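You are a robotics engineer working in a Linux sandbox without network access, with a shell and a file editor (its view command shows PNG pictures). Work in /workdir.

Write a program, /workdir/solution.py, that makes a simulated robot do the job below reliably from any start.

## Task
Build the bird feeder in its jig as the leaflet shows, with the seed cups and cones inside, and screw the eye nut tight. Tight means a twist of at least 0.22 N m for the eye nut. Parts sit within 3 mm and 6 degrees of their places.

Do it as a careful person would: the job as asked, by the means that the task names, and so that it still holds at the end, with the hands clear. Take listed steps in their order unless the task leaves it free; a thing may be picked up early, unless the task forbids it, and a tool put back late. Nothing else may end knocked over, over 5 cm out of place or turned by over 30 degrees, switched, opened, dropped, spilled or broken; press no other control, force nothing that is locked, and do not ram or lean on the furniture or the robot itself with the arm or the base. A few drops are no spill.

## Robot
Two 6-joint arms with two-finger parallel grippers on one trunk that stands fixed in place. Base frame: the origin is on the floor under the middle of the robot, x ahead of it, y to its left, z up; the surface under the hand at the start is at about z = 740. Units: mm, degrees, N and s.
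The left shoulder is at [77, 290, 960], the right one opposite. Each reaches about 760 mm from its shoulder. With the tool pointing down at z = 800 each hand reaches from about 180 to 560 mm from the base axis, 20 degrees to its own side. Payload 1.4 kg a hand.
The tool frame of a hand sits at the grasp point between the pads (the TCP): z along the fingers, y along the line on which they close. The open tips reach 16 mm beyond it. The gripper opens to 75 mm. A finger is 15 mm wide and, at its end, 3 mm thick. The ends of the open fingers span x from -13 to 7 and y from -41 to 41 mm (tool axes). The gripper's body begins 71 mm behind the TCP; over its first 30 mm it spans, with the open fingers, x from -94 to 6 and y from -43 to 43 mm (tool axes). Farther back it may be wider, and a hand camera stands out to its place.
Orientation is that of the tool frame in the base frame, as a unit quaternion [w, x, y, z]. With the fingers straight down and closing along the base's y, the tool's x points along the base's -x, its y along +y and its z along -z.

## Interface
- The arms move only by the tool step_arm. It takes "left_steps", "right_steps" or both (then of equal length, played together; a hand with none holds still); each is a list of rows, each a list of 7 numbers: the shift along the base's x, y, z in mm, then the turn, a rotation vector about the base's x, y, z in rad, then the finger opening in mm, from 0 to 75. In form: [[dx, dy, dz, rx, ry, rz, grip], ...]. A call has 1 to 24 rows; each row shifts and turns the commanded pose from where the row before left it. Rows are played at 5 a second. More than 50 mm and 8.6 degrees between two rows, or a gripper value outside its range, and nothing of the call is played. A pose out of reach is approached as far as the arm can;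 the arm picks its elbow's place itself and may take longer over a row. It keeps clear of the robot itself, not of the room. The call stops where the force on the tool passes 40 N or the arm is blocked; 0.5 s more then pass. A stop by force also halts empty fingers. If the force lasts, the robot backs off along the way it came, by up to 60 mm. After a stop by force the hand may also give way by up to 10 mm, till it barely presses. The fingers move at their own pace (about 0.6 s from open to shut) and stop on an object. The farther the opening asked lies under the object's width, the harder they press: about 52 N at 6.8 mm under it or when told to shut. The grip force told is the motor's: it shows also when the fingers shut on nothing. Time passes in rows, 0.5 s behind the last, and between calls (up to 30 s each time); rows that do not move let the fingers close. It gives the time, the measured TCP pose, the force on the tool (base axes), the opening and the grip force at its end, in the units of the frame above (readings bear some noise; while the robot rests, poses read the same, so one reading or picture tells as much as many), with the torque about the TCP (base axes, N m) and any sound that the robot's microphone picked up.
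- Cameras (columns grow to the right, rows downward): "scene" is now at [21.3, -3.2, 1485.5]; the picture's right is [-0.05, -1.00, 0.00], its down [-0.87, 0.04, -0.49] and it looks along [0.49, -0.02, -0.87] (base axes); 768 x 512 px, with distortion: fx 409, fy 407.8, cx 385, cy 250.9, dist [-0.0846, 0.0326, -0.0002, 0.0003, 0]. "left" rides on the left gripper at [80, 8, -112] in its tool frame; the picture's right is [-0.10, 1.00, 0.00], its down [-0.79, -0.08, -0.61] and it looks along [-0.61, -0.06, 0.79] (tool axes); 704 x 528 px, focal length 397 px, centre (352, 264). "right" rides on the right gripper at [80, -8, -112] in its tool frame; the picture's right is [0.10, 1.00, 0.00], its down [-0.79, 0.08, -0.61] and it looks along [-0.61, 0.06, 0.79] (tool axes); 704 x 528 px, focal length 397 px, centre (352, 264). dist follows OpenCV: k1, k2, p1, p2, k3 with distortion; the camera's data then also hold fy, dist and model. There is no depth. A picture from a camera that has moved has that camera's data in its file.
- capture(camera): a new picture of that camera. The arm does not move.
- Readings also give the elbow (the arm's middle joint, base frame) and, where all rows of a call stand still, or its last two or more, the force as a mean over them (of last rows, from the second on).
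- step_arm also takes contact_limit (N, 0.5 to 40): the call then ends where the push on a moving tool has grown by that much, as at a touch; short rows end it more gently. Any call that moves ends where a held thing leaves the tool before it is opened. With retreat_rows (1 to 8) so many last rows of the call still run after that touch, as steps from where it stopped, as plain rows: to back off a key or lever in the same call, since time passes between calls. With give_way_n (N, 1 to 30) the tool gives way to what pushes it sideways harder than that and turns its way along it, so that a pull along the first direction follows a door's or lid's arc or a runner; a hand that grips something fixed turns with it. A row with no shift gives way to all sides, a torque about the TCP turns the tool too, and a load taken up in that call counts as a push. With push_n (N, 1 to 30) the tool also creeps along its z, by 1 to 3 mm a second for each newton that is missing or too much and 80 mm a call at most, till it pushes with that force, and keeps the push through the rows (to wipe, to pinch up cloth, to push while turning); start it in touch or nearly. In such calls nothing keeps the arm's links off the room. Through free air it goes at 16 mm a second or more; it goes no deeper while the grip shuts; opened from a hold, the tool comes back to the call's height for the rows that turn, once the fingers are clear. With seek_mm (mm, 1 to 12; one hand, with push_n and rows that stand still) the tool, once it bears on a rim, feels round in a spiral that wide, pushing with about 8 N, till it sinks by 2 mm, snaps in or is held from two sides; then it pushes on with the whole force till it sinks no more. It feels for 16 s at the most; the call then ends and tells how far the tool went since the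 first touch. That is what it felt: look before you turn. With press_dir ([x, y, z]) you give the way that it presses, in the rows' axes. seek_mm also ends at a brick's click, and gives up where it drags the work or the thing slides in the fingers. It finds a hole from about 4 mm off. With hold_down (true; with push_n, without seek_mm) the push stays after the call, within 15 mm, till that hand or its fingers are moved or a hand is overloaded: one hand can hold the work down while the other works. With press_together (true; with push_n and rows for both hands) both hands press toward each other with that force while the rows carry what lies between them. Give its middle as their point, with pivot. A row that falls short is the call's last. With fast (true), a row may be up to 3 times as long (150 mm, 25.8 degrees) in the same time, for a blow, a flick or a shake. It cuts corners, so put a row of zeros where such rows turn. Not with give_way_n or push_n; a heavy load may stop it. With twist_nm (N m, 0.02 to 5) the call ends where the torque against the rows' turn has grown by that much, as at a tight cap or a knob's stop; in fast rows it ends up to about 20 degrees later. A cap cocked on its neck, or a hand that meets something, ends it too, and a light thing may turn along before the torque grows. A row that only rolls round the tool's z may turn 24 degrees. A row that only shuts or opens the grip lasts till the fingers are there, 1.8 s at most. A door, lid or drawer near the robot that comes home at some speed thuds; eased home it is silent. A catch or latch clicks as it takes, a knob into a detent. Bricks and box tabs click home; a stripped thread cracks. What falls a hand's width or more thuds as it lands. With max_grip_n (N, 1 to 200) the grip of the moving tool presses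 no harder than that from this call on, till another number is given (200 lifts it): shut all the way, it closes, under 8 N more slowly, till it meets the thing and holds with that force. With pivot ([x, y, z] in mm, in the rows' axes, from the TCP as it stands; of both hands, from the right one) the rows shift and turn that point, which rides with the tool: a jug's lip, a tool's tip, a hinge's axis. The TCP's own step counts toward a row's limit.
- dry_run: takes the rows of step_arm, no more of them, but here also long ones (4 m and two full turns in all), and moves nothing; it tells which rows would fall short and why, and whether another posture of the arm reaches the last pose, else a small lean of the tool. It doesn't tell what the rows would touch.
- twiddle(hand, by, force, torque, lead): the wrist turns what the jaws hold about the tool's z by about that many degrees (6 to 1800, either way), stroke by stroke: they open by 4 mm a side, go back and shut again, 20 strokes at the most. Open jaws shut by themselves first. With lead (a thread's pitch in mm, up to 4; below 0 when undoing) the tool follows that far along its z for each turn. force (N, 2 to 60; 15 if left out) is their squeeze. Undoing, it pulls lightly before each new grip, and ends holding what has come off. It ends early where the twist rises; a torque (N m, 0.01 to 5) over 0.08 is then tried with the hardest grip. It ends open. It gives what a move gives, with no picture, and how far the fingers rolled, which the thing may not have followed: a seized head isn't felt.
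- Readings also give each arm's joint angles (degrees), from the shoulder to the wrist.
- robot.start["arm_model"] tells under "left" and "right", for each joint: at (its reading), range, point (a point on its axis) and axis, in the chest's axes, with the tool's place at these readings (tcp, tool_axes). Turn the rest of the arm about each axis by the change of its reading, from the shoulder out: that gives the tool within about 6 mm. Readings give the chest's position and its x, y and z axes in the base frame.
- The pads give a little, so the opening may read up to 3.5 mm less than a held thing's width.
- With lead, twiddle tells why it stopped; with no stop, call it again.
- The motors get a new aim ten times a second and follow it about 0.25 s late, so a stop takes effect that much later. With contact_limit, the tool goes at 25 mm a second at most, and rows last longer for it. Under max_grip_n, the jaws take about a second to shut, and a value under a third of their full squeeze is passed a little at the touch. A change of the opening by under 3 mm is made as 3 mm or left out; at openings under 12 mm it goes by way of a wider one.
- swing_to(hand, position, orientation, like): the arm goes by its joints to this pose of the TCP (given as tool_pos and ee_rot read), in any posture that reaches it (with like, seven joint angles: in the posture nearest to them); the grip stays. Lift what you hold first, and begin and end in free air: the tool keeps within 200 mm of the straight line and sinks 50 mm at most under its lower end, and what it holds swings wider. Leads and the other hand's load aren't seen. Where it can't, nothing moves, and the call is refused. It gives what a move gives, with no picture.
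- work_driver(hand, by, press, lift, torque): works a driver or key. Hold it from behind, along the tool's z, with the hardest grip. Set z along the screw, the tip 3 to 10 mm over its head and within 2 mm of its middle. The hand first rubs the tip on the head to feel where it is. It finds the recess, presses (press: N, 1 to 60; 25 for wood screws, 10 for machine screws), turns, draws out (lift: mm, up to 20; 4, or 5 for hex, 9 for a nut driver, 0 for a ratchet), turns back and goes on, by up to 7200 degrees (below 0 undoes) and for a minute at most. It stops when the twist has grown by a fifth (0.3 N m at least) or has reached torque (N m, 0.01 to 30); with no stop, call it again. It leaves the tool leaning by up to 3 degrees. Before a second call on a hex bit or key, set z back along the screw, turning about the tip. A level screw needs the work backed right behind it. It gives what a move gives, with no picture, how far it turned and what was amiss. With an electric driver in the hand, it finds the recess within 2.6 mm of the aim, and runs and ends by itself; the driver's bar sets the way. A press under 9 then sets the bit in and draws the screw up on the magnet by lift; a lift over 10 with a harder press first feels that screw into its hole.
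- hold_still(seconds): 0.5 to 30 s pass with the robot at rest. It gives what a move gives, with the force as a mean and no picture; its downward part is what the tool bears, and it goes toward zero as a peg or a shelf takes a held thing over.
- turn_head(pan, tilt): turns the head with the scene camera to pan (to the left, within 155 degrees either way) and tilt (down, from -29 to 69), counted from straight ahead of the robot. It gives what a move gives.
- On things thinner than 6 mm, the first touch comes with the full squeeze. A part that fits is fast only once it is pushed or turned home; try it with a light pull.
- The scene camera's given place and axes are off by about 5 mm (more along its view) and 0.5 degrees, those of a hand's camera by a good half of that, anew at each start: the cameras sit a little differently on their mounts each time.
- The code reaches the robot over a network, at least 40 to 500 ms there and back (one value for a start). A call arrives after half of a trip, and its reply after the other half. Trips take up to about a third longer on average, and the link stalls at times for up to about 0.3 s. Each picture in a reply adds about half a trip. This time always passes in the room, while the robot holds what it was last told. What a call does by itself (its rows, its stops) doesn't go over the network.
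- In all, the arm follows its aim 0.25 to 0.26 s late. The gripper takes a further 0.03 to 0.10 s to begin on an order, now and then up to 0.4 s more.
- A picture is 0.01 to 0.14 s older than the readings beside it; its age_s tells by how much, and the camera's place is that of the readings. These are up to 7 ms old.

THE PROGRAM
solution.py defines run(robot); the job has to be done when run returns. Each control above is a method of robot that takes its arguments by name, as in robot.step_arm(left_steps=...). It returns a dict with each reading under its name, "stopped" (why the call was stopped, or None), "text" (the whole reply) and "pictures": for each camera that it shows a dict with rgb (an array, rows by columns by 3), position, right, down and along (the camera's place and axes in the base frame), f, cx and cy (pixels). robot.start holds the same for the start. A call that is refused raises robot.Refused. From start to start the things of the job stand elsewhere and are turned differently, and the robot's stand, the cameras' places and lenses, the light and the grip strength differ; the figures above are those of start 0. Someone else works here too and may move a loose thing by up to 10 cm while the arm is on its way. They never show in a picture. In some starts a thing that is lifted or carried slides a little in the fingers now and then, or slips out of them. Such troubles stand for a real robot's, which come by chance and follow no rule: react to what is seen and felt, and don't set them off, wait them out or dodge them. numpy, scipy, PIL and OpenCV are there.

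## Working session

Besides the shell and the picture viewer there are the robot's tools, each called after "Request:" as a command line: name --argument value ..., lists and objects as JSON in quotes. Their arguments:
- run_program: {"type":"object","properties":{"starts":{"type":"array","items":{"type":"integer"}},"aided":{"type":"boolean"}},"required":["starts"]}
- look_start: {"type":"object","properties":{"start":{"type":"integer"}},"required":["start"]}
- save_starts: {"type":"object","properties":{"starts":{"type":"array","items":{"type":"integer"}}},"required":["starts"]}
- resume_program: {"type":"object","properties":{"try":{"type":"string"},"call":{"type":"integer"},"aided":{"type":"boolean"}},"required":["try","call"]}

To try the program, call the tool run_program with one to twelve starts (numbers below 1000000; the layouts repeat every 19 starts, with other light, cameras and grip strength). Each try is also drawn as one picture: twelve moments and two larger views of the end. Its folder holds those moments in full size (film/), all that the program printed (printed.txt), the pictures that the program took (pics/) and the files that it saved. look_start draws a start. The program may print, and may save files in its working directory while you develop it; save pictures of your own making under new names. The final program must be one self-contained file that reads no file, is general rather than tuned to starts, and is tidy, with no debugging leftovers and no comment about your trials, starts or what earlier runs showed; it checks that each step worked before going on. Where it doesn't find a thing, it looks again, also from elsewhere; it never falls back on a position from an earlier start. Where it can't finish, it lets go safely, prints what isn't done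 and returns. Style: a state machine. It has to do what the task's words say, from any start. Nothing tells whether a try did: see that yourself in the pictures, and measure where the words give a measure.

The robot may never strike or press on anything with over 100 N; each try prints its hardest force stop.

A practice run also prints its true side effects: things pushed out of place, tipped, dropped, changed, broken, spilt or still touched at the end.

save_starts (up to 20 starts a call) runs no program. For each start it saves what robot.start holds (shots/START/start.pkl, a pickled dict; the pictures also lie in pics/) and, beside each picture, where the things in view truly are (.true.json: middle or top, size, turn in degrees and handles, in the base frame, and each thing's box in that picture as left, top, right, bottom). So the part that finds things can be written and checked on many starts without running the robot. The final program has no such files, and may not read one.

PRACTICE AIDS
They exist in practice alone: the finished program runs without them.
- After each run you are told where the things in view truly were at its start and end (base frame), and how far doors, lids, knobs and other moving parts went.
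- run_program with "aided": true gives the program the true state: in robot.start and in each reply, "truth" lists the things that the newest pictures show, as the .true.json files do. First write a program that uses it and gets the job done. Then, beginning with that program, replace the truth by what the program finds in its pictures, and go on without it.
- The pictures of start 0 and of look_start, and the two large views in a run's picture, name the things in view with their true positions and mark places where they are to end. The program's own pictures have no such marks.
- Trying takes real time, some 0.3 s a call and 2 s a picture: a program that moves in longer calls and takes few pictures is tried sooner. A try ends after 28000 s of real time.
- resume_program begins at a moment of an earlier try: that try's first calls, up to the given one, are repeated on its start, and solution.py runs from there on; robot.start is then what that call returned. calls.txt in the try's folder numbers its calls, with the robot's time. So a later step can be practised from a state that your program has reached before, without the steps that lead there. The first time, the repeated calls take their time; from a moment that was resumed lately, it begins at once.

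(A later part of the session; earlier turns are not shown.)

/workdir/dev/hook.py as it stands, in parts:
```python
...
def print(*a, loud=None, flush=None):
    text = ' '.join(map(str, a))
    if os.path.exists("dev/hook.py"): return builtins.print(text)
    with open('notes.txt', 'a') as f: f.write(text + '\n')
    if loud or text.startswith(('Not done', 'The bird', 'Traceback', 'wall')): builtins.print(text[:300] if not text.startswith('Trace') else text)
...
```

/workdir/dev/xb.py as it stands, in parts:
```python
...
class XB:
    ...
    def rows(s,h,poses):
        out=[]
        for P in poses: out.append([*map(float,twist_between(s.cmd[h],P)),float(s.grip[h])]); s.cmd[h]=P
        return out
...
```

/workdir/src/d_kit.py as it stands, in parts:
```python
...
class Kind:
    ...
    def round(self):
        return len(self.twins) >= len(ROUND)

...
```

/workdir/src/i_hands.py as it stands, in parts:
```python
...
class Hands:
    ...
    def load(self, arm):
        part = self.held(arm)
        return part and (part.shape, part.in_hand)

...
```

Request:
run_program --starts '[166,167,168,169,170,171,172,174,176,178,183,184]'

```text
start 166: the program ran to its end; ended at 2378 s after 1075 calls; force stops 0; side effects: none; picture: runs/029_start166/film.png
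truly, at the start (base frame, mm): feeder gable middle [535.0, -275.0, 811.0], turned 0.0 degrees; feeder gable middle [535.0, -325.0, 811.0], turned 0.0 degrees; side rail middle [535.0, -380.0, 771.0], turned 0.0 degrees; side rail middle [535.0, -430.0, 771.0], turned 0.0 degrees; ridge beam middle [574.0, -534.0, 760.0], turned 43.0 degrees; roof slat middle [535.0, 17.0, 759.0], turned 0.0 degrees; roof slat middle [535.0, 77.0, 759.0], turned 0.0 degrees; roof slat middle [535.0, 137.0, 759.0], turned 0.0 degrees; roof slat middle [535.0, 197.0, 759.0], turned 0.0 degrees; ridge board middle [307.0, 243.0, 751.0], turned 90.0 degrees; perch middle [368.0, 17.0, 761.0], turned -90.0 degrees; perch middle [368.0, 59.0, 761.0], turned -90.0 degrees; perch middle [368.0, 101.0, 761.0], turned -90.0 degrees; perch middle [368.0, 143.0, 761.0], turned -90.0 degrees; seed cup middle [424.0, 335.0, 760.0], turned -57.0 degrees; seeded cone middle [354.0, -111.0, 775.0], turned 39.0 degrees
truly, at the end (base frame, mm): feeder gable middle [495.0, -47.0, 826.0], turned 0.0 degrees; feeder gable middle [494.0, -203.0, 826.0], turned 0.0 degrees; side rail middle [556.0, -125.0, 795.0], turned 90.0 degrees; side rail middle [432.0, -124.0, 795.0], turned 90.0 degrees; ridge beam middle [494.0, -124.0, 870.0], turned 90.0 degrees; roof slat middle [442.0, -124.0, 869.0], turned -90.0 degrees; roof slat middle [546.0, -125.0, 869.0], turned 90.0 degrees; roof slat middle [516.0, -125.0, 881.0], turned 90.0 degrees; roof slat middle [473.0, -125.0, 881.0], turned -90.0 degrees; ridge board middle [494.0, -124.0, 895.0], turned 90.0 degrees; perch middle [414.0, -169.0, 767.0], turned -90.0 degrees; perch middle [415.0, -79.0, 767.0], turned -90.0 degrees; seed cup middle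 [463.0, -125.0, 782.0], turned -41.0 degrees; seeded cone middle [494.0, -169.0, 805.0], turned 17.0 degrees; rod collar middle [495.0, -125.0, 909.0], turned -116.0 degrees; eye nut middle [495.0, -125.0, 939.0], turned 43.0 degrees
The bird feeder is built.
wall 4169 {'step_arm': 2927, 'capture': 358} cpu 357 MB 286

start 167: the program ran to its end; ended at 2728 s after 1137 calls; force stops 0; side effects: none; picture: runs/029_start167/film.png
truly, at the start (base frame, mm): feeder gable middle [535.0, -225.0, 811.0], turned 0.0 degrees; feeder gable middle [535.0, -275.0, 811.0], turned 0.0 degrees; side rail middle [535.0, -330.0, 771.0], turned 0.0 degrees; side rail middle [535.0, -380.0, 771.0], turned 0.0 degrees; ridge beam middle [535.0, -433.0, 770.0], turned 0.0 degrees; roof slat middle [535.0, 67.0, 759.0], turned 0.0 degrees; roof slat middle [535.0, 127.0, 759.0], turned 0.0 degrees; roof slat middle [535.0, 187.0, 759.0], turned 0.0 degrees; roof slat middle [535.0, 247.0, 759.0], turned 0.0 degrees; ridge board middle [535.0, 307.0, 764.0], turned 0.0 degrees; perch middle [367.0, 67.0, 761.0], turned -90.0 degrees; perch middle [367.0, 109.0, 761.0], turned -90.0 degrees; perch middle [368.0, 151.0, 761.0], turned -90.0 degrees; perch middle [368.0, 193.0, 761.0], turned -90.0 degrees; seed cup middle [369.0, 364.0, 755.0], turned 1.0 degrees; seeded cone middle [605.0, 7.0, 775.0], turned 7.0 degrees
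truly, at the end (base frame, mm): feeder gable middle [496.0, 4.0, 826.0], turned 0.0 degrees; feeder gable middle [495.0, -152.0, 826.0], turned 0.0 degrees; side rail middle [557.0, -75.0, 795.0], turned 90.0 degrees; side rail middle [433.0, -74.0, 795.0], turned 90.0 degrees; ridge beam middle [495.0, -74.0, 870.0], turned 90.0 degrees; roof slat middle [443.0, -74.0, 869.0], turned -90.0 degrees; roof slat middle [547.0, -75.0, 869.0], turned -90.0 degrees; roof slat middle [516.0, -74.0, 881.0], turned -90.0 degrees; roof slat middle [474.0, -74.0, 881.0], turned -90.0 degrees; ridge board middle [495.0, -74.0, 895.0], turned -90.0 degrees; perch middle [414.0, -119.0, 767.0], turned -90.0 degrees; perch middle [415.0, -29.0, 767.0], turned -90.0 degrees; seeded cone middle [495.0, -120.0, 805.0], turned 68.0 degrees; seed cup middle [463.0, -74.0, 782.0], turned -126.0 degrees; seeded cone middle [495.0, -30.0, 805.0], turned -142.0 degrees; rod collar middle [495.0, -74.0, 909.0], turned -159.0 degrees
The bird feeder is built.
wall 4944 {'step_arm': 3654, 'capture': 470} cpu 328 MB 264

start 168: the program ran to its end; ended at 2662 s after 1104 calls; force stops 1, the hardest at 40 N; side effects: none; picture: runs/029_start168/film.png
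truly, at the start (base frame, mm): feeder gable middle [485.0, -175.0, 811.0], turned 0.0 degrees; feeder gable middle [485.0, -225.0, 811.0], turned 0.0 degrees; side rail middle [485.0, -280.0, 771.0], turned 0.0 degrees; side rail middle [485.0, -330.0, 771.0], turned 0.0 degrees; ridge beam middle [485.0, -383.0, 770.0], turned 0.0 degrees; roof slat middle [485.0, 117.0, 759.0], turned 0.0 degrees; roof slat middle [485.0, 177.0, 759.0], turned 0.0 degrees; roof slat middle [485.0, 237.0, 759.0], turned 0.0 degrees; roof slat middle [485.0, 297.0, 759.0], turned 0.0 degrees; ridge board middle [485.0, 357.0, 764.0], turned 0.0 degrees; perch middle [317.0, 117.0, 761.0], turned -90.0 degrees; perch middle [317.0, 159.0, 761.0], turned -90.0 degrees; perch middle [317.0, 201.0, 761.0], turned -90.0 degrees; perch middle [317.0, 243.0, 761.0], turned -90.0 degrees; seed cup middle [434.0, 432.0, 760.0], turned 160.0 degrees; seeded cone middle [331.0, -160.0, 775.0], turned -150.0 degrees
truly, at the end (base frame, mm): feeder gable middle [445.0, 53.0, 826.0], turned 0.0 degrees; feeder gable middle [444.0, -103.0, 826.0], turned 0.0 degrees; side rail middle [506.0, -25.0, 795.0], turned 90.0 degrees; side rail middle [382.0, -24.0, 795.0], turned 90.0 degrees; roof slat middle [392.0, -24.0, 869.0], turned -90.0 degrees; roof slat middle [496.0, -25.0, 869.0], turned -90.0 degrees; roof slat middle [465.0, -25.0, 881.0], turned -90.0 degrees; roof slat middle [423.0, -24.0, 881.0], turned -90.0 degrees; ridge board middle [444.0, -24.0, 895.0], turned -90.0 degrees; perch middle [526.0, -71.0, 767.0], turned -93.0 degrees; perch middle [363.0, -69.0, 767.0], turned -90.0 degrees; perch middle [365.0, 21.0, 767.0], turned -91.0 degrees; seed cup middle [413.0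, -24.0, 782.0], turned -130.0 degrees; rod collar middle [444.0, -25.0, 909.0], turned -13.0 degrees; eye nut middle [445.0, -25.0, 939.0], turned 61.0 degrees
The bird feeder is built.
wall 4924 {'step_arm': 3499, 'capture': 425} cpu 423 MB 277

start 169: the program ran to its end; ended at 2280 s after 961 calls; force stops 0; side effects: none; picture: runs/029_start169/film.png
truly, at the start (base frame, mm): feeder gable middle [435.0, -125.0, 811.0], turned 0.0 degrees; feeder gable middle [435.0, -175.0, 811.0], turned 0.0 degrees; side rail middle [435.0, -230.0, 771.0], turned 0.0 degrees; side rail middle [435.0, -280.0, 771.0], turned 0.0 degrees; ridge beam middle [435.0, -333.0, 770.0], turned 0.0 degrees; roof slat middle [435.0, 167.0, 759.0], turned 0.0 degrees; roof slat middle [435.0, 227.0, 759.0], turned 0.0 degrees; roof slat middle [435.0, 287.0, 759.0], turned 0.0 degrees; roof slat middle [435.0, 347.0, 759.0], turned 0.0 degrees; ridge board middle [496.0, 475.0, 752.0], turned -149.0 degrees; perch middle [267.0, 167.0, 761.0], turned -90.0 degrees; perch middle [267.0, 209.0, 761.0], turned -90.0 degrees; perch middle [267.0, 251.0, 761.0], turned -90.0 degrees; perch middle [267.0, 293.0, 761.0], turned -90.0 degrees; seed cup middle [319.0, 508.0, 760.0], turned -148.0 degrees; seeded cone middle [258.0, -26.0, 775.0], turned -174.0 degrees
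truly, at the end (base frame, mm): feeder gable middle [395.0, 103.0, 826.0], turned 0.0 degrees; feeder gable middle [395.0, -53.0, 826.0], turned 0.0 degrees; side rail middle [333.0, 25.0, 795.0], turned 90.0 degrees; roof slat middle [343.0, 25.0, 869.0], turned -90.0 degrees; roof slat middle [447.0, 25.0, 869.0], turned -90.0 degrees; roof slat middle [416.0, 24.0, 881.0], turned -90.0 degrees; roof slat middle [374.0, 24.0, 881.0], turned -90.0 degrees; ridge board middle [395.0, 25.0, 895.0], turned 90.0 degrees; perch middle [314.0, -20.0, 767.0], turned -90.0 degrees; perch middle [315.0, 70.0, 767.0], turned -90.0 degrees; seed cup middle [363.0, 25.0, 782.0], turned -31.0 degrees; rod collar middle [395.0, 25.0, 909.0], turned -39.0 degrees; eye nut middle [395.0, 25.0, 939.0], turned -2.0 degrees
The bird feeder is built.
wall 4225 {'step_arm': 2839, 'capture': 381} cpu 371 MB 262

start 170: the program ran to its end; ended at 859 s after 369 calls; force stops 0; side effects: none; picture: runs/029_start170/film.png
truly, at the start (base frame, mm): feeder gable middle [485.0, -75.0, 811.0], turned 0.0 degrees; feeder gable middle [485.0, -125.0, 811.0], turned 0.0 degrees; side rail middle [485.0, -180.0, 771.0], turned 0.0 degrees; side rail middle [485.0, -230.0, 771.0], turned 0.0 degrees; ridge beam middle [485.0, -283.0, 770.0], turned 0.0 degrees; roof slat middle [485.0, 217.0, 759.0], turned 0.0 degrees; roof slat middle [485.0, 277.0, 759.0], turned 0.0 degrees; roof slat middle [485.0, 337.0, 759.0], turned 0.0 degrees; roof slat middle [485.0, 397.0, 759.0], turned 0.0 degrees; ridge board middle [478.0, 527.0, 751.0], turned -25.0 degrees; perch middle [318.0, 217.0, 761.0], turned -90.0 degrees; perch middle [318.0, 259.0, 761.0], turned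 -90.0 degrees; perch middle [318.0, 301.0, 761.0], turned -90.0 degrees; perch middle [318.0, 343.0, 761.0], turned -90.0 degrees; seed cup middle [277.0, 554.0, 760.0], turned 15.0 degrees; seeded cone middle [297.0, 9.0, 775.0], turned 146.0 degrees
truly, at the end (base frame, mm): feeder gable middle [485.0, -75.0, 811.0], turned 0.0 degrees; feeder gable middle [485.0, -125.0, 811.0], turned 0.0 degrees; side rail middle [485.0, -180.0, 771.0], turned 0.0 degrees; side rail middle [485.0, -230.0, 771.0], turned 0.0 degrees; ridge beam middle [485.0, -283.0, 770.0], turned 0.0 degrees; roof slat middle [485.0, 217.0, 759.0], turned 0.0 degrees; roof slat middle [485.0, 277.0, 759.0], turned 0.0 degrees; roof slat middle [485.0, 337.0, 759.0], turned 0.0 degrees; roof slat middle [485.0, 397.0, 759.0], turned 0.0 degrees; ridge board middle [478.0, 527.0, 751.0], turned -26.0 degrees; perch middle [525.0, 30.0, 767.0], turned -90.0 degrees; perch middle [525.0, 120.0, 767.0], turned -90.0 degrees; perch middle [366.0, 30.0, 767.0], turned -90.0 degrees; perch middle [366.0, 120.0, 767.0], turned -90.0 degrees; seed cup middle [413.0, 75.0, 782.0], turned 131.0 degrees; seeded cone middle [445.0, 29.0, 805.0], turned -160.0 degrees
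Not done: put in the cone; put in the gable; put in the gable; put in the side rail; put in the side rail; put in the ridge beam; put in the roof slat; put in the roof slat; put in the roof slat; put in the roof slat; put in the ridge board; put in the spacer; put in the eye nut; tighten the eye nut
wall 1481 {'step_arm': 662, 'capture': 138} cpu 210 MB 280

start 171: the program ran to its end; ended at 2000 s after 1001 calls; force stops 0; side effects: none; picture: runs/029_start171/film.png
truly, at the start (base frame, mm): feeder gable middle [485.0, -225.0, 811.0], turned 0.0 degrees; feeder gable middle [485.0, -275.0, 811.0], turned 0.0 degrees; side rail middle [485.0, -330.0, 771.0], turned 0.0 degrees; side rail middle [485.0, -380.0, 771.0], turned 0.0 degrees; ridge beam middle [485.0, -433.0, 770.0], turned 0.0 degrees; roof slat middle [485.0, 67.0, 759.0], turned 0.0 degrees; roof slat middle [485.0, 127.0, 759.0], turned 0.0 degrees; roof slat middle [485.0, 187.0, 759.0], turned 0.0 degrees; roof slat middle [485.0, 247.0, 759.0], turned 0.0 degrees; ridge board middle [436.0, 391.0, 756.0], turned 74.0 degrees; perch middle [317.0, 67.0, 761.0], turned -90.0 degrees; perch middle [317.0, 109.0, 761.0], turned -90.0 degrees; perch middle [317.0, 151.0, 761.0], turned -90.0 degrees; perch middle [317.0, 193.0, 761.0], turned -90.0 degrees; seed cup middle [285.0, 396.0, 760.0], turned -136.0 degrees; seeded cone middle [278.0, -449.0, 775.0], turned -178.0 degrees
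truly, at the end (base frame, mm): feeder gable middle [446.0, 4.0, 826.0], turned -1.0 degrees; feeder gable middle [444.0, -152.0, 826.0], turned 0.0 degrees; side rail middle [507.0, -75.0, 795.0], turned 89.0 degrees; side rail middle [383.0, -74.0, 795.0], turned 89.0 degrees; roof slat middle [393.0, -74.0, 869.0], turned -90.0 degrees; roof slat middle [497.0, -75.0, 869.0], turned 90.0 degrees; roof slat middle [466.0, -74.0, 881.0], turned -90.0 degrees; roof slat middle [424.0, -74.0, 881.0], turned -90.0 degrees; ridge board middle [445.0, -74.0, 895.0], turned -90.0 degrees; perch middle [364.0, -119.0, 767.0], turned -91.0 degrees; perch middle [365.0, -29.0, 767.0], turned -91.0 degrees; seed cup middle [412.0, -74.0, 782.0], turned -9.0 degrees; rod collar middle [444.0, -74.0, 909.0], turned 9.0 degrees; eye nut middle [445.0, -75.0, 939.0], turned 10.0 degrees
The bird feeder is built.
wall 3955 {'step_arm': 2949, 'capture': 280} cpu 266 MB 245

start 172: the program ran to its end; ended at 2815 s after 1410 calls; force stops 0; side effects: none; picture: runs/029_start172/film.png
truly, at the start (base frame, mm): feeder gable middle [535.0, -175.0, 811.0], turned 0.0 degrees; feeder gable middle [535.0, -225.0, 811.0], turned 0.0 degrees; side rail middle [535.0, -280.0, 771.0], turned 0.0 degrees; side rail middle [535.0, -330.0, 771.0], turned 0.0 degrees; ridge beam middle [535.0, -383.0, 770.0], turned 0.0 degrees; roof slat middle [535.0, 117.0, 759.0], turned 0.0 degrees; roof slat middle [535.0, 177.0, 759.0], turned 0.0 degrees; roof slat middle [535.0, 237.0, 759.0], turned 0.0 degrees; roof slat middle [535.0, 297.0, 759.0], turned 0.0 degrees; ridge board middle [476.0, 427.0, 752.0], turned -146.0 degrees; perch middle [367.0, 117.0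, 761.0], turned -90.0 degrees; perch middle [367.0, 159.0, 761.0], turned -90.0 degrees; perch middle [367.0, 201.0, 761.0], turned -90.0 degrees; perch middle [367.0, 243.0, 761.0], turned -90.0 degrees; seed cup middle [372.0, -22.0, 768.0], turned -47.0 degrees; seeded cone middle [341.0, 52.0, 775.0], turned 55.0 degrees
truly, at the end (base frame, mm): feeder gable middle [491.0, 53.0, 830.0], turned 0.0 degrees; feeder gable middle [489.0, -103.0, 830.0], turned 0.0 degrees; side rail middle [550.0, -25.0, 795.0], turned 90.0 degrees; side rail middle [427.0, -25.0, 803.0], turned 89.0 degrees; roof slat middle [441.0, -25.0, 876.0], turned -90.0 degrees; roof slat middle [545.0, -25.0, 870.0], turned -90.0 degrees; roof slat middle [515.0, -25.0, 884.0], turned -91.0 degrees; roof slat middle [473.0, -25.0, 886.0], turned -91.0 degrees; ridge board middle [494.0, -26.0, 899.0], turned 89.0 degrees; perch middle [404.0, -69.0, 776.0], turned -89.0 degrees; perch middle [405.0, 20.0, 776.0], turned -89.0 degrees; seed cup middle [456.0, -25.0, 788.0], turned 92.0 degrees; seeded cone middle [489.0, 20.0, 809.0], turned -7.0 degrees; rod collar middle [495.0, -25.0, 913.0], turned -50.0 degrees; eye nut middle [497.0, -25.0, 943.0], turned 13.0 degrees
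The bird feeder is built.
wall 5552 {'step_arm': 4400, 'capture': 341} cpu 370 MB 249

start 174: the program ran to its end; ended at 2491 s after 1031 calls; force stops 0; side effects: none; picture: runs/029_start174/film.png
truly, at the start (base frame, mm): feeder gable middle [485.0, -175.0, 811.0], turned 0.0 degrees; feeder gable middle [485.0, -225.0, 811.0], turned 0.0 degrees; side rail middle [485.0, -280.0, 771.0], turned 0.0 degrees; side rail middle [485.0, -330.0, 771.0], turned 0.0 degrees; ridge beam middle [465.0, -425.0, 760.0], turned 162.0 degrees; roof slat middle [485.0, 117.0, 759.0], turned 0.0 degrees; roof slat middle [485.0, 177.0, 759.0], turned 0.0 degrees; roof slat middle [485.0, 237.0, 759.0], turned 0.0 degrees; roof slat middle [485.0, 297.0, 759.0], turned 0.0 degrees; ridge board middle [518.0, 428.0, 753.0], turned 89.0 degrees; perch middle [317.0, 117.0, 761.0], turned -90.0 degrees; perch middle [317.0, 159.0, 761.0], turned -90.0 degrees; perch middle [317.0, 201.0, 761.0], turned -90.0 degrees; perch middle [317.0, 243.0, 761.0], turned -90.0 degrees; seed cup middle [444.0, 458.0, 760.0], turned 61.0 degrees; seeded cone middle [354.0, -159.0, 775.0], turned 61.0 degrees
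truly, at the end (base frame, mm): feeder gable middle [446.0, 54.0, 826.0], turned 0.0 degrees; feeder gable middle [445.0, -102.0, 826.0], turned 0.0 degrees; side rail middle [507.0, -24.0, 795.0], turned 90.0 degrees; side rail middle [383.0, -24.0, 795.0], turned 90.0 degrees; roof slat middle [393.0, -24.0, 869.0], turned -90.0 degrees; roof slat middle [497.0, -24.0, 869.0], turned -90.0 degrees; roof slat middle [466.0, -24.0, 881.0], turned -90.0 degrees; roof slat middle [424.0, -24.0, 881.0], turned -90.0 degrees; ridge board middle [445.0, -24.0, 895.0], turned -90.0 degrees; perch middle [526.0, -70.0, 767.0], turned -90.0 degrees; perch middle [365.0, -69.0, 767.0], turned -90.0 degrees; perch middle [365.0, 21.0, 767.0], turned -91.0 degrees; seed cup middle [414.0, -24.0, 782.0], turned -165.0 degrees; rod collar middle [445.0, -24.0, 909.0], turned 81.0 degrees; eye nut middle [445.0, -25.0, 939.0], turned 5.0 degrees
The bird feeder is built.
wall 4922 {'step_arm': 3605, 'capture': 400} cpu 340 MB 256

start 176: the program ran to its end; ended at 2665 s after 1049 calls; force stops 0; side effects: none; picture: runs/029_start176/film.png
truly, at the start (base frame, mm): feeder gable middle [435.0, -75.0, 811.0], turned 0.0 degrees; feeder gable middle [435.0, -125.0, 811.0], turned 0.0 degrees; side rail middle [435.0, -180.0, 771.0], turned 0.0 degrees; side rail middle [435.0, -230.0, 771.0], turned 0.0 degrees; ridge beam middle [435.0, -283.0, 770.0], turned 0.0 degrees; roof slat middle [435.0, 217.0, 759.0], turned 0.0 degrees; roof slat middle [435.0, 277.0, 759.0], turned 0.0 degrees; roof slat middle [435.0, 337.0, 759.0], turned 0.0 degrees; roof slat middle [435.0, 397.0, 759.0], turned 0.0 degrees; ridge board middle [515.0, 514.0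, 748.0], turned 177.0 degrees; perch middle [267.0, 217.0, 761.0], turned -90.0 degrees; perch middle [267.0, 259.0, 761.0], turned -90.0 degrees; perch middle [267.0, 301.0, 761.0], turned -90.0 degrees; perch middle [267.0, 343.0, 761.0], turned -90.0 degrees; seed cup middle [321.0, 560.0, 760.0], turned -58.0 degrees; seeded cone middle [238.0, 126.0, 775.0], turned 168.0 degrees
truly, at the end (base frame, mm): feeder gable middle [395.0, 153.0, 826.0], turned 0.0 degrees; feeder gable middle [394.0, -3.0, 826.0], turned 0.0 degrees; side rail middle [333.0, 75.0, 795.0], turned 90.0 degrees; roof slat middle [343.0, 75.0, 869.0], turned -90.0 degrees; roof slat middle [447.0, 74.0, 869.0], turned -90.0 degrees; roof slat middle [416.0, 75.0, 881.0], turned 90.0 degrees; roof slat middle [374.0, 76.0, 881.0], turned -90.0 degrees; ridge board middle [395.0, 74.0, 895.0], turned 90.0 degrees; perch middle [477.0, 30.0, 767.0], turned -90.0 degrees; perch middle [314.0, 31.0, 767.0], turned -90.0 degrees; perch middle [315.0, 121.0, 767.0], turned -90.0 degrees; seed cup middle [363.0, 75.0, 782.0], turned 91.0 degrees; rod collar middle [395.0, 75.0, 909.0], turned -131.0 degrees; eye nut middle [395.0, 75.0, 939.0], turned 31.0 degrees
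The bird feeder is built.
wall 4729 {'step_arm': 3283, 'capture': 503} cpu 370 MB 267

start 178: the program ran to its end; ended at 2296 s after 912 calls; force stops 0; side effects: none; picture: runs/029_start178/film.png
truly, at the start (base frame, mm): feeder gable middle [435.0, -175.0, 811.0], turned 0.0 degrees; feeder gable middle [435.0, -225.0, 811.0], turned 0.0 degrees; side rail middle [435.0, -280.0, 771.0], turned 0.0 degrees; side rail middle [435.0, -330.0, 771.0], turned 0.0 degrees; ridge beam middle [415.0, -430.0, 760.0], turned -28.0 degrees; roof slat middle [435.0, 117.0, 759.0], turned 0.0 degrees; roof slat middle [435.0, 177.0, 759.0], turned 0.0 degrees; roof slat middle [435.0, 237.0, 759.0], turned 0.0 degrees; roof slat middle [435.0, 297.0, 759.0], turned 0.0 degrees; ridge board middle [332.0, 449.0, 748.0], turned -178.0 degrees; perch middle [267.0, 117.0, 761.0], turned -90.0 degrees; perch middle [267.0, 159.0, 761.0], turned -90.0 degrees; perch middle [267.0, 201.0, 761.0], turned -90.0 degrees; perch middle [267.0, 243.0, 761.0], turned -90.0 degrees; seed cup middle [189.0, 348.0, 760.0], turned 17.0 degrees; seeded cone middle [207.0, -416.0, 775.0], turned 2.0 degrees
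truly, at the end (base frame, mm): feeder gable middle [395.0, 53.0, 826.0], turned 0.0 degrees; feeder gable middle [395.0, -103.0, 826.0], turned 0.0 degrees; side rail middle [333.0, -25.0, 795.0], turned 90.0 degrees; roof slat middle [343.0, -25.0, 869.0], turned -90.0 degrees; roof slat middle [447.0, -25.0, 869.0], turned -90.0 degrees; roof slat middle [417.0, -25.0, 881.0], turned -90.0 degrees; roof slat middle [375.0, -25.0, 881.0], turned -90.0 degrees; ridge board middle [395.0, -26.0, 895.0], turned 90.0 degrees; perch middle [314.0, -69.0, 767.0], turned -90.0 degrees; perch middle [315.0, 20.0, 767.0], turned -90.0 degrees; seed cup middle [362.0, -25.0, 782.0], turned -41.0 degrees; rod collar middle [395.0, -25.0, 909.0], turned 79.0 degrees; eye nut middle [395.0, -25.0, 939.0], turned -60.0 degrees
The bird feeder is built.
wall 4204 {'step_arm': 2869, 'capture': 372} cpu 340 MB 291

start 183: the program ran to its end; ended at 2212 s after 877 calls; force stops 0; side effects: none; picture: runs/029_start183/film.png
truly, at the start (base frame, mm): feeder gable middle [485.0, -275.0, 811.0], turned 0.0 degrees; feeder gable middle [485.0, -325.0, 811.0], turned 0.0 degrees; side rail middle [485.0, -380.0, 771.0], turned 0.0 degrees; side rail middle [485.0, -430.0, 771.0], turned 0.0 degrees; ridge beam middle [485.0, -483.0, 770.0], turned 0.0 degrees; roof slat middle [485.0, 17.0, 759.0], turned 0.0 degrees; roof slat middle [485.0, 77.0, 759.0], turned 0.0 degrees; roof slat middle [485.0, 137.0, 759.0], turned 0.0 degrees; roof slat middle [485.0, 197.0, 759.0], turned 0.0 degrees; ridge board middle [405.0, 333.0, 753.0], turned -118.0 degrees; perch middle [318.0, 17.0, 761.0], turned -90.0 degrees; perch middle [318.0, 59.0, 761.0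], turned -90.0 degrees; perch middle [318.0, 101.0, 761.0], turned -90.0 degrees; perch middle [318.0, 143.0, 761.0], turned -90.0 degrees; seed cup middle [304.0, 346.0, 760.0], turned -27.0 degrees; seeded cone middle [232.0, -83.0, 767.0], turned -71.0 degrees
truly, at the end (base frame, mm): feeder gable middle [446.0, -47.0, 826.0], turned 0.0 degrees; feeder gable middle [445.0, -203.0, 826.0], turned 0.0 degrees; side rail middle [508.0, -125.0, 795.0], turned 90.0 degrees; side rail middle [383.0, -125.0, 795.0], turned 90.0 degrees; ridge beam middle [445.0, -125.0, 870.0], turned 90.0 degrees; roof slat middle [393.0, -125.0, 869.0], turned 90.0 degrees; roof slat middle [497.0, -125.0, 869.0], turned 90.0 degrees; roof slat middle [467.0, -126.0, 881.0], turned 90.0 degrees; roof slat middle [425.0, -125.0, 881.0], turned -91.0 degrees; ridge board middle [445.0, -125.0, 895.0], turned 90.0 degrees; perch middle [526.0, -80.0, 767.0], turned -90.0 degrees; perch middle [364.0, -169.0, 767.0], turned -90.0 degrees; perch middle [365.0, -79.0, 767.0], turned -90.0 degrees; seed cup middle [413.0, -124.0, 782.0], turned -75.0 degrees; seeded cone middle [445.0, -170.0, 805.0], turned 162.0 degrees; rod collar middle [445.0, -125.0, 909.0], turned 63.0 degrees
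The bird feeder is built.
wall 3787 {'step_arm': 2777, 'capture': 401} cpu 216 MB 249

start 184: the program ran to its end; ended at 2597 s after 1094 calls; force stops 0; side effects: none; picture: runs/029_start184/film.png
truly, at the start (base frame, mm): feeder gable middle [535.0, -125.0, 811.0], turned 0.0 degrees; feeder gable middle [535.0, -175.0, 811.0], turned 0.0 degrees; side rail middle [535.0, -230.0, 771.0], turned 0.0 degrees; side rail middle [535.0, -280.0, 771.0], turned 0.0 degrees; ridge beam middle [554.0, -356.0, 766.0], turned 155.0 degrees; roof slat middle [535.0, 167.0, 759.0], turned 0.0 degrees; roof slat middle [535.0, 227.0, 759.0], turned 0.0 degrees; roof slat middle [535.0, 287.0, 759.0], turned 0.0 degrees; roof slat middle [535.0, 347.0, 759.0], turned 0.0 degrees; ridge board middle [535.0, 407.0, 764.0], turned 0.0 degrees; perch middle [367.0, 167.0, 761.0], turned -90.0 degrees; perch middle [367.0, 209.0, 761.0], turned -90.0 degrees; perch middle [367.0, 251.0, 761.0], turned -90.0 degrees; perch middle [367.0, 293.0, 761.0], turned -90.0 degrees; seed cup middle [365.0, 501.0, 760.0], turned -35.0 degrees; seeded cone middle [348.0, -108.0, 775.0], turned 118.0 degrees
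truly, at the end (base frame, mm): feeder gable middle [496.0, 104.0, 826.0], turned 0.0 degrees; feeder gable middle [495.0, -52.0, 826.0], turned 0.0 degrees; side rail middle [558.0, 26.0, 795.0], turned 90.0 degrees; side rail middle [434.0, 27.0, 795.0], turned 90.0 degrees; roof slat middle [444.0, 26.0, 869.0], turned -90.0 degrees; roof slat middle [548.0, 26.0, 869.0], turned -90.0 degrees; roof slat middle [517.0, 26.0, 881.0], turned -90.0 degrees; roof slat middle [474.0, 27.0, 881.0], turned -90.0 degrees; ridge board middle [495.0, 27.0, 895.0], turned -90.0 degrees; perch middle [576.0, -19.0, 767.0], turned -90.0 degrees; perch middle [415.0, -19.0, 767.0], turned -90.0 degrees; perch middle [415.0, 71.0, 767.0], turned -90.0 degrees; seed cup middle [464.0, 26.0, 782.0], turned -126.0 degrees; rod collar middle [496.0, 26.0, 909.0], turned -54.0 degrees; eye nut middle [496.0, 26.0, 939.0], turned 27.0 degrees
The bird feeder is built.
wall 4802 {'step_arm': 3611, 'capture': 437} cpu 333 MB 255
```

```bash
cd /workdir; grep -c . /tmp/p7.txt; grep "=====\|open\|Trouble\|Not done" /tmp/p7.txt | cut -c1-150; for d in runs/029_*; do echo "$d: $(grep -c Trouble $d/notes.txt)"; grep "Trouble" $d/notes.txt | cut -c1-130 | uniq -c; done
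```

```text
823
===== 39 1 (495, -25) -24 0
Trouble: the side rail gets no nearer to its seat.
Not done: put in the side rail; put in the side rail; put in the ridge beam; put in the roof slat; put in the roof slat; put in the roof slat; put in 
open 10 calls 409 sim 915 cpu 1053
===== 51 13 (495, 25) -24 8
Trouble: the side rail gets no nearer to its seat.
Not done: put in the side rail; put in the side rail; put in the ridge beam; put in the roof slat; put in the roof slat; put in the roof slat; put in 
open 10 calls 406 sim 897 cpu 478
===== 53 15 (495, -75) -24 -8
Trouble: no way was found to take the ridge board.
Trouble: no way was found to take the ridge board.
Trouble: no ridge board is in sight.
Trouble: no ridge board is in sight.
Trouble: no ridge board is in sight.
Trouble: no ridge board is in sight.
Trouble: no ridge board is in sight.
Trouble: no ridge board is in sight.
Trouble: no ridge board is in sight.
Not done: put in the ridge board; put in the spacer; put in the eye nut; tighten the eye nut.
open 3 calls 384 sim 1000 cpu 150
===== 42 4 (495, -125) -24 10
Trouble: the roof slat gets no nearer to its seat.
Not done: put in the roof slat; put in the roof slat; put in the ridge board; put in the spacer; put in the eye nut; tighten the eye nut.
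open 5 calls 529 sim 1244 cpu 155
===== 46 8 (495, -125) -24 -10
Trouble: the roof slat gets no nearer to its seat.
Not done: put in the roof slat; put in the roof slat; put in the ridge board; put in the spacer; put in the eye nut; tighten the eye nut.
open 5 calls 544 sim 1284 cpu 210
===== 43 5 (395, 75) 22 0
open 0 calls 682 sim 1516 cpu 466
===== 45 7 (395, -25) 22 5
Trouble: no way was found to take the seed cup.
Trouble: no way was found to take the seed cup.
Trouble: no seed cup is in sight.
Trouble: no seed cup is in sight.
Trouble: no seed cup is in sight.
Trouble: no seed cup is in sight.
Trouble: no seed cup is in sight.
Trouble: no seed cup is in sight.
Trouble: no seed cup is in sight.
Not done: put in the seed cup; put in the cone; put in the cone; put in the gable; put in the gable; put in the side rail; put in the side rail; put i
open 15 calls 137 sim 327 cpu 226
===== 48 10 (395, 25) 22 -8
open 0 calls 688 sim 1548 cpu 410
===== 55 17 (395, 25) 22 10
open 0 calls 650 sim 1457 cpu 147
===== 52 14 (495, -125) -22 15
Trouble: no way was found to take the ridge beam.
Trouble: no way was found to take the ridge beam.
Trouble: no ridge beam is in sight.
Trouble: no ridge beam is in sight.
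Trouble: no ridge beam is in sight.
Trouble: no ridge beam is in sight.
Trouble: no ridge beam is in sight.
Trouble: no ridge beam is in sight.
Trouble: no ridge beam is in sight.
Not done: put in the ridge beam; put in the roof slat; put in the roof slat; put in the roof slat; put in the roof slat; put in the ridge board; put i
open 8 calls 267 sim 691 cpu 54
===== 70 13 (495, 25) -22 -15
open 0 calls 592 sim 1362 cpu 73
===== 58 1 (495, -25) -22 15
open 0 calls 633 sim 1437 cpu 146
runs/029_start166: 3
      1 Trouble: the fingers missed the cone.
      1 Trouble: stopped in row 5 (right hand): the held thing left the tool; the commanded pose is now the measured one.
      1 Trouble: stopped in row 9 (right hand): the held thing left the tool; the commanded pose is now the measured one.
runs/029_start167: 4
      1 Trouble: stopped in row 6 (right hand): the held thing left the tool; the commanded pose is now the measured one.
      1 Trouble: the ridge beam sticks on its way in.
      1 Trouble: the roof slat did not go in.
      1 Trouble: stopped in row 12 (left hand): the held thing left the tool; the commanded pose is now the measured one.
runs/029_start168: 3
      1 Trouble: stopped in row 3 (left hand): the force on the tool passed its limit at 40 N (the readings are from after the stop); the 
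      1 Trouble: the seed cup is not seen where it should lie.
      1 Trouble: the hand has no room to put in the side rail.
runs/029_start169: 1
      1 Trouble: stopped in row 7 (left hand): the held thing left the tool; the commanded pose is now the measured one.
runs/029_start170: 11
      1 Trouble: the cone is not quite in its seat.
      9 Trouble: a pose was out of reach.
      1 Trouble: stopped in row 3 (left hand): the held thing left the tool; the commanded pose is now the measured one.
runs/029_start171: 1
      1 Trouble: stopped in row 8 (right hand): the held thing left the tool; the commanded pose is now the measured one.
runs/029_start172: 2
      1 Trouble: stopped in row 2 (left hand): the held thing left the tool; the commanded pose is now the measured one.
      1 Trouble: stopped in row 1 (right hand): the held thing left the tool; the commanded pose is now the measured one.
runs/029_start174: 0
runs/029_start176: 4
      1 Trouble: the seed cup is not seen where it should lie.
      1 Trouble: stopped in row 10 (left hand): the held thing left the tool; the commanded pose is now the measured one.
      1 Trouble: the seed cup is not seen where it should lie.
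      1 Trouble: stopped in row 7 (left hand): the held thing left the tool; the commanded pose is now the measured one.
runs/029_start178: 1
      1 Trouble: the hand has no room to put in the perch.
runs/029_start183: 0
runs/029_start184: 0
```

```bash
cd /workdir; grep -n -A200 "for 7 call" runs/029_start170/notes.txt | cut -c1-330 | head -70
```

```text
148:   == take cone [-206 -337  -36] for 7 call 270 cost 4.3 right g [ 1.9  0.  25.8] z [-0.4 -0.1 -0.9] [ 0.5 -0.1 -0.9] stop 0 sl 7  1s
149-      look r#272 d1.5/0.5 | [ 0.6  0.   0.  -0.   0.  -0.1] s0.63
150-      look r#275 d1.1/0.4 | [ 0.6 -1.1  0.   0.2  0.   0.1] s0.72
151-      look r#277 d0.5/0.2 | [-0.3 -0.  -0.   0.  -0.1 -0. ] s0.57
152-   shut [-2.2 -0.1  0.1 -0.2 -0.1  0.2] 34.8 37 [0.2 0.  0.8]
153-      look r#281 d0.5/0.2 | [ 0.9  0.8  0.7  0.3 -0.4  0. ] s0.55
154:   -- fit cone [-204 -338   -7] for 7 call 281 cost 3.1 right g [ 1.3 -0.1 28.6] z [-0.4 -0.1 -0.9] [ 0.4 -0.1 -0.9] stop 0 sl 6  0s
155-      look r#287 d8.5/0.7 l#288 d0.9/0.2 | [-2.6 -9.  -3.7 -0.6  0.8 -0. ] s0.48
156-   push 0 [-15.1  10.1   4. ] tilt [-1.4 -4.6  0.7] F [-3.9 -0.6  8.1]
157-   home  [-14.8  10.5   5.2] tilt [-1.7 -4.2  0.8] F [-0.6  0.7 11.9]
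158-      look r#295 d5.1/0.4 l#296 d0.9/0.2 | [ 2.1  3.5  0.  -1.8  1.4 -0.1] s0.49
159-   END   [-18.1  11.6   1.2] tilt [6.4 6.6 0.7] F [-1.4 -3.  -0.4]
160-      look r#299 d4.2/0.4 l#300 d1.1/0.2 | [ 4.5  4.7  0.5  1.8 -0.6 -0.1] s0.57
161-   END   [-15.5  12.1  -1.4] tilt [ 8.7 11.5 -0.1] F [0.3 0.1 0.5]
162-      look r#303 d3.0/0.2 l#304 d0.5/0.3 | [ 2.2  0.7 -0.4 -0.6  1.1 -0.1] s0.48
163-   END   [-15.1  10.7  -1.2] tilt [10.8 14.2  0.3] F [-0.3 -1.7  0.2]
164-      look r#307 d4.3/0.2 l#308 d1.2/0.2 | [ 5.4  3.2 -2.8  3.2 -4.4 -0.1] s0.52
165-   END   [-15.2  10.4  -0.9] tilt [ 9.9 13.   0.1] F [-0.4 -1.6  1. ]
166-      look r#312 d1.6/0.2 l#313 d0.7/0.3 | [ 2.1  1.4 -0.5 -0.7  1.1 -0. ] s0.48
167-   END   [-14.4  10.4   0.1] tilt [10.3 14.7  0.4] F [ 0.  -0.4  0.5]
168-Trouble: the cone is not quite in its seat.
169-      look l#322 d0.7/0.2
170-      look l#324 d0.4/0.2
171-      look r#326 d1.6/0.2
172-      look r#328 d0.9/0.2
173-      look l#330 d0.8/0.3
174-   survey [('board', 6.4, 32, 451, -34, 16), ('pacer', 4.8, 2, -438, -33, 0), (' beam', 4.2, 40, -358, -8, 0), ('e nut', 3.4, -22, -392, -18, 104), ('cone', 2.0, 26, 64, -1, 1)] missing [] 7s
175:   == take cone [26 64 -1] for 7 call 330 cost 2.5 left g [-2.1  0.  22. ] z [-0.  0. -1.] [ 0.  0. -1.] stop 0 sl 34  1s
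176-      look l#331 d0.3/0.1 | [ 0.3  0.2  0.1  0.1 -0.6  0.1] s0.60
177-      look l#334 d1.2/0.2 | [ 0.6  0.3  0.1 -0.1 -0.1 -0. ] s0.53
178-      look l#336 d1.2/0.1 | [ 0.3 -0.   0.1 -0.3  0.2 -0.1] s0.49
179-   shut [ 0.4 -0.7 -0.8  0.2 -0.   0.1] 34.8 37 [-0.5  0.6  0.3]
180-      look l#341 d1.1/0.2 | [ 0.7  1.1 -0.7  0.  -0.2 -0.1] s0.52
181:   -- fit cone [25 67 30] for 7 call 341 cost 0.9 left g [ 2.3  0.2 21.4] z [-0.  0. -1.] [-0. -0. -1.] stop 0 sl 35  0s
182-      look l#344 d0.4/0.2 r#345 d0.9/0.2 | [-0.6  0.3 -0.2 -0.2  0.3  0.1] s0.46
183-      look l#347 d0.5/0.1 r#348 d0.2/0.2 | [-0.5  0.  -0.2 -0.3  0.1 -0.1] s0.47
184-   hover [ -1.4  -0.3 -22.6] tilt [ 0.8 -0.4  0.5] F [-1.   0.  -1.1]
185-   [350] OUT OF REACH
186-Trouble: a pose was out of reach.
187-   [351] OUT OF REACH
188-Trouble: a pose was out of reach.
189-   [352] OUT OF REACH
190-Trouble: a pose was out of reach.
191-   [353] OUT OF REACH
192-Trouble: a pose was out of reach.
193-   [354] OUT OF REACH
194-Trouble: a pose was out of reach.
195-   [355] OUT OF REACH
196-Trouble: a pose was out of reach.
197:   -- fit cone [ 2 44 37] for 7 call 357 cost 5.2 left g [ 1.9  0.1 21.7] z [ 0. -0. -1.] [-0.  0. -1.] stop 0 sl 34  0s
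198-   [358] OUT OF REACH
199-Trouble: a pose was out of reach.
200:   -- set_down cone [ 3 44 38] for 7 call 359 cost 7.8 left g [ 1.9  0.1 21.7] z [ 0. -0. -1.] [ 0.  0. -1.] stop 0 sl 43  1s
201-   [360] OUT OF REACH
202-Trouble: a pose was out of reach.
203-   [362] OUT OF REACH
204-Trouble: a pose was out of reach.
205-   [363] OUT OF REACH
206-   [367] stopped: stopped in row 3 (left hand): the held thing left the tool; the commanded pose is now the measured one
207-Trouble: stopped in row 3 (left hand): the held thing left the tool; the commanded pose is now the measured one.
208-Not done: put in the cone; put in the gable; put in the gable; put in the side rail; put in the side rail; put in the ridge beam; put in the roof slat; put in the roof slat; put in the roof slat; put in the roof slat; put in the ridge board; put in the spacer; put in the eye nut; tighten the eye nut.
209-wall 1481 {'step_arm': 662, 'capture': 138} cpu 210 MB 280
```

```bash
cd /workdir; cat > /tmp/t7.py <<'EOF'
import pickle,sys,numpy as np
L=pickle.load(open(sys.argv[1]+'/log.pkl','rb'))
for n,name,k,r in L['calls']:
    if int(sys.argv[2])<=n<=int(sys.argv[3]) and name!='capture':
        h='left' if 'left_steps' in k else 'right'; rows=np.array(k[h+'_steps'])
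        print(n,h,len(rows),rows[:,:6].sum(0).round(2),r[h+'_tool_pos'],r[h+'_joint angles'],r[h+'_wrist_force'])
        if 'out of reach' in r['text'] and n<int(sys.argv[2])+8: print('    ',[l for l in r['text'].split('\n') if 'out of reach' in l][0][:600])
EOF
python3 /tmp/t7.py runs/029_start170 343 368; sed -n 1,94p src/e_drive.py
```

```text
343 right 15 [-5.4470e+01  3.0333e+02 -3.9190e+01  1.0000e-01 -4.0000e-01  3.3000e-01] [334.3, 112.4, 934.2] [62.2, 25.1, 0.0, 91.9, 25.3, 116.3, 36.1] [-1.9, -2.0, -0.5]
346 left 6 [-4.900e-01  2.270e+00 -2.474e+01  3.000e-02 -0.000e+00 -1.000e-02] [443.6, 115.8, 821.9] [20.4, 41.5, 0.0, 84.3, 53.6, 91.6, 79.6] [-1.2, 0.1, 0.4]
349 left 13 [-0.37  0.57  0.03  0.    0.   -0.  ] [445.5, 115.8, 821.3] [20.2, 41.4, 0.0, 84.6, 52.6, 91.3, 78.8] [-1.0, 0.0, -1.1]
350 left 18 [-1.090e+00  1.000e+00 -1.127e+01  1.000e-02  1.000e-02  1.000e-02] [446.7, 114.6, 818.4] [20.3, 41.4, 0.0, 85.2, 51.4, 91.4, 79.1] [-0.3, 0.3, 0.1]
     left hand out of reach, approached as far as the arm can: row 5 (row 5: the arm would meet the other arm; short by 5.0 mm and 2.0 degrees)
351 left 6 [-3.980e+00  1.860e+00  2.458e+01 -1.000e-02  2.000e-02  0.000e+00] [446.8, 114.6, 818.3] [20.3, 41.4, 0.0, 85.2, 51.4, 91.4, 79.1] [-0.1, 0.3, -0.3]
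352 left 6 [-4.02  1.91 24.79 -0.    0.03  0.  ] [446.8, 114.6, 818.2] [20.3, 41.4, 0.0, 85.2, 51.4, 91.4, 79.1] [0.2, 0.5, 0.5]
353 left 6 [-4.03  1.91 24.87 -0.    0.03  0.  ] [446.7, 114.6, 818.2] [20.3, 41.5, 0.0, 85.2, 51.4, 91.4, 79.1] [-0.7, -1.1, 0.4]
354 left 6 [-3.980e+00  1.860e+00  2.485e+01 -1.000e-02  2.000e-02  0.000e+00] [446.7, 114.7, 818.1] [20.3, 41.5, 0.0, 85.2, 51.4, 91.4, 79.1] [0.1, -0.8, 0.5]
355 left 6 [-3.960e+00  1.810e+00  2.493e+01 -1.000e-02  2.000e-02  0.000e+00] [446.7, 114.7, 818.1] [20.3, 41.5, 0.0, 85.2, 51.4, 91.4, 79.1] [-0.4, 1.1, 0.3]
356 left 6 [-3.960e+00  1.810e+00  2.493e+01 -1.000e-02  2.000e-02  0.000e+00] [447.2, 116.5, 837.0] [19.8, 39.4, 0.0, 84.3, 53.8, 90.7, 79.0] [1.5, -0.4, -1.1]
357 right 1 [0. 0. 0. 0. 0. 0.] [334.8, 113.3, 934.4] [62.2, 25.2, 0.0, 91.7, 25.2, 116.2, 36.1] [-0.5, -1.2, 0.9]
358 right 24 [-4.1140e+01 -5.7463e+02  3.9500e+01 -2.5000e-01  5.8000e-01 -4.8000e-01] [332.4, 115.5, 940.8] [62.7, 25.8, 0.0, 88.9, 28.9, 117.1, 38.4] [0.3, 0.7, -1.2]
359 right 1 [0. 0. 0. 0. 0. 0.] [332.1, 114.5, 940.6] [62.7, 25.8, 0.0, 88.8, 29.2, 117.1, 38.5] [1.0, -0.2, -1.6]
360 right 24 [-4.4740e+01 -5.8314e+02  4.9180e+01 -2.4000e-01  5.6000e-01 -4.1000e-01] [331.8, 114.3, 941.6] [62.7, 25.7, 0.0, 88.8, 29.4, 117.1, 38.5] [1.1, 0.7, -0.9]
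361 right 1 [0. 0. 0. 0. 0. 0.] [331.7, 114.2, 941.8] [62.7, 25.6, 0.0, 88.8, 29.4, 117.1, 38.5] [0.5, 0.2, -0.6]
362 right 24 [-4.4140e+01 -5.8194e+02  4.8380e+01 -2.3000e-01  5.6000e-01 -4.0000e-01] [331.7, 114.3, 942.1] [62.7, 25.6, 0.0, 88.8, 29.4, 117.1, 38.5] [-0.7, 0.0, -0.5]
363 left 21 [ 3.260e+00 -1.220e+00 -1.063e+02 -1.000e-02 -3.000e-02  0.000e+00] [447.9, 116.4, 838.3] [19.8, 39.3, 0.0, 84.2, 53.9, 90.6, 79.0] [0.9, -0.9, -1.0]
364 left 1 [0. 0. 0. 0. 0. 0.] [448.1, 116.0, 839.3] [19.7, 39.3, 0.0, 83.8, 54.3, 90.4, 78.8] [-1.0, -0.5, -0.3]
365 left 2 [ 1.76  0.67 -0.14  0.   -0.01  0.01] [447.6, 116.3, 839.2] [19.8, 39.2, 0.0, 84.2, 54.1, 90.5, 78.8] [2.7, -1.1, 0.7]
366 left 1 [0. 0. 0. 0. 0. 0.] [446.2, 115.8, 843.1] [19.8, 38.6, 0.0, 84.2, 54.5, 90.1, 78.8] [0.5, -1.5, 3.7]
367 left 24 [-1.8424e+02  3.8736e+02  2.0633e+02  3.5000e-01 -1.9000e-01 -8.2000e-01] [442.8, 172.0, 843.7] [11.5, 38.1, 0.0, 85.6, 58.6, 87.9, 76.8] [-0.1, 0.1, -1.4]
368 right 22 [-4.4280e+01 -5.8178e+02  5.0350e+01 -2.3000e-01  5.5000e-01 -4.0000e-01] [287.8, -467.6, 993.2] [-31.9, 1.7, 0.0, 99.2, 69.6, 90.0, -29.7] [1.6, -0.8, 0.7]


# ---------------------------------------------------------------- driving the arms

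DEAD_BAND = np.array([0.14, 0.27, 0.32, 0.58, 0.52, 0.52])
STIFFNESS = np.array([6, 7.5, 7, 0.25, 0.2, 0.17])
QUIVER = DEAD_BAND * np.array([[1, 1, -1, 1, 1, 1], [-1, 1, -1, 1, -1, -1], [-1, -1, 1, -1, -1, -1], [1, -1, 1, -1, 1, 1]])


class Trouble(Exception):
    """A move could not be made, or did not end as it should."""


def nominal_mount(hand):
    """The hand's camera in the tool frame."""
    place = np.array([80.0, -8.0 * SIDE[hand], -112.0])
    along = unit(np.array([0, 0, -9.0]) - place)
    right = unit(np.cross(along, Z))
    return frame(place, np.array([right, np.cross(along, right), along]).T)


def sag(q):
    """Degrees by which the links give under their own weight, unseen by the motors."""
    upper, fore, wrist = np.moveaxis(np.radians(np.cumsum(q[..., 1:4], -1) - (0, FOREARM_BEND, 0)), -1, 0)
    roll = np.radians(q[..., 4] - 90)
    outer = (0.95 + 0.5 * np.cos(roll)) * np.sin(wrist)
    inner = outer + 4.3 * np.sin(fore)
    torques = [0 * roll, inner + 6.5 * np.sin(upper), inner, outer, 0.5 * np.cos(wrist) * np.sin(roll), 0 * roll]
    return np.stack(torques, -1) * (0, 0.05, 0.07, 0.25, 0.67, 0)


def eased(count):
    """The share of a way that is done after each of so many rows, with a gentle start and end."""
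    speed = np.minimum(np.minimum(np.arange(1, count + 1), np.arange(count, 0, -1)) / 3, 1)
    return np.cumsum(speed) / speed.sum()


class Arm:
    """One arm: its readings, and a Kalman filter for how far it truly stands from them.

    The filter holds the joints' offsets, their drift with posture and their play, and twists of the base and of the tool.
    """

    DRIFT = np.array([0.06, 0.06, 0.08, 0.13, 0.13, 0.13])
    PLAY = np.array([0.08, 0.06, 0.06, 0.07, 0.07, 0.06])
    BACKLASH = np.array([0.11, 0.06, 0.03, 0.03, 0.06, 0.04])
    WORK = shift(450, 0, 780)

    def __init__(self, hand, reply):
        self.hand, self.mount = hand, nominal_mount(hand)
        self.state = np.zeros(30)
        self.state[22] = np.radians(-0.8)
        self.cov = np.diag(np.r_[1, 1, 1.2, 2.2, 2.5, 2.2, self.DRIFT, self.PLAY, 9, 9, 4, np.radians([0.35, 0.6, 0.35]),
                                 1, 1, 1, np.radians([0.3] * 3)] ** 2)
        self.q = self.aim = joints_for(hand, read_pose(reply, hand))
        self.told_mount = inverse(read_pose(reply, hand)) @ picture_pose(reply["pictures"][hand])
        self.grip, self.heading, self.aim_doubt, self.handicap = 75.0, np.zeros(6), 4.0, 0.0
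        self.read(reply)

    def read(self, reply):
        self.width = reply[self.hand + "_grip_width"]
        self.force, self.moment = np.array(reply[self.hand + "_wrist_force"]), np.array(reply[self.hand + "_moment"])
        self.stands_at(read_pose(reply, self.hand))

    def stands_at(self, reading):
        q = joints_for(self.hand, reading)
        travel = np.linalg.norm(q - self.q)
        self.forget(slice(6, 12), np.exp(-travel / 60), self.DRIFT)
        self.heading = (self.heading + (q - self.q) / 0.2).clip(-1, 1)
        self.aim_doubt = min(self.aim_doubt + (travel / 20) ** 2, 4)
        self.q = q

    def forget(self, group, kept, size):
        self.state[group] *= kept
        self.cov[group] *= kept
        self.cov[:, group] *= kept
        self.cov[group, group] += np.diag((1 - kept ** 2) * size ** 2)

    @property
    def offsets(self):
        return self.state[:18].reshape(3, 6).sum(0) - self.BACKLASH * self.heading

    @property
    def base(self):
        return nudged(self.WORK, self.state[18:24]) @ inverse(self.WORK)

    def pose_at(self, q):
        return self.base @ tool_pose(self.hand, q + self.offsets + sag(q)) @ nudged(np.eye(4), self.state[24:])

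    def balls_at(self, q):
        return apply(self.base, ball_centres(self.hand, q + self.offsets + sag(q)))

    @property
    def pose(self):
```

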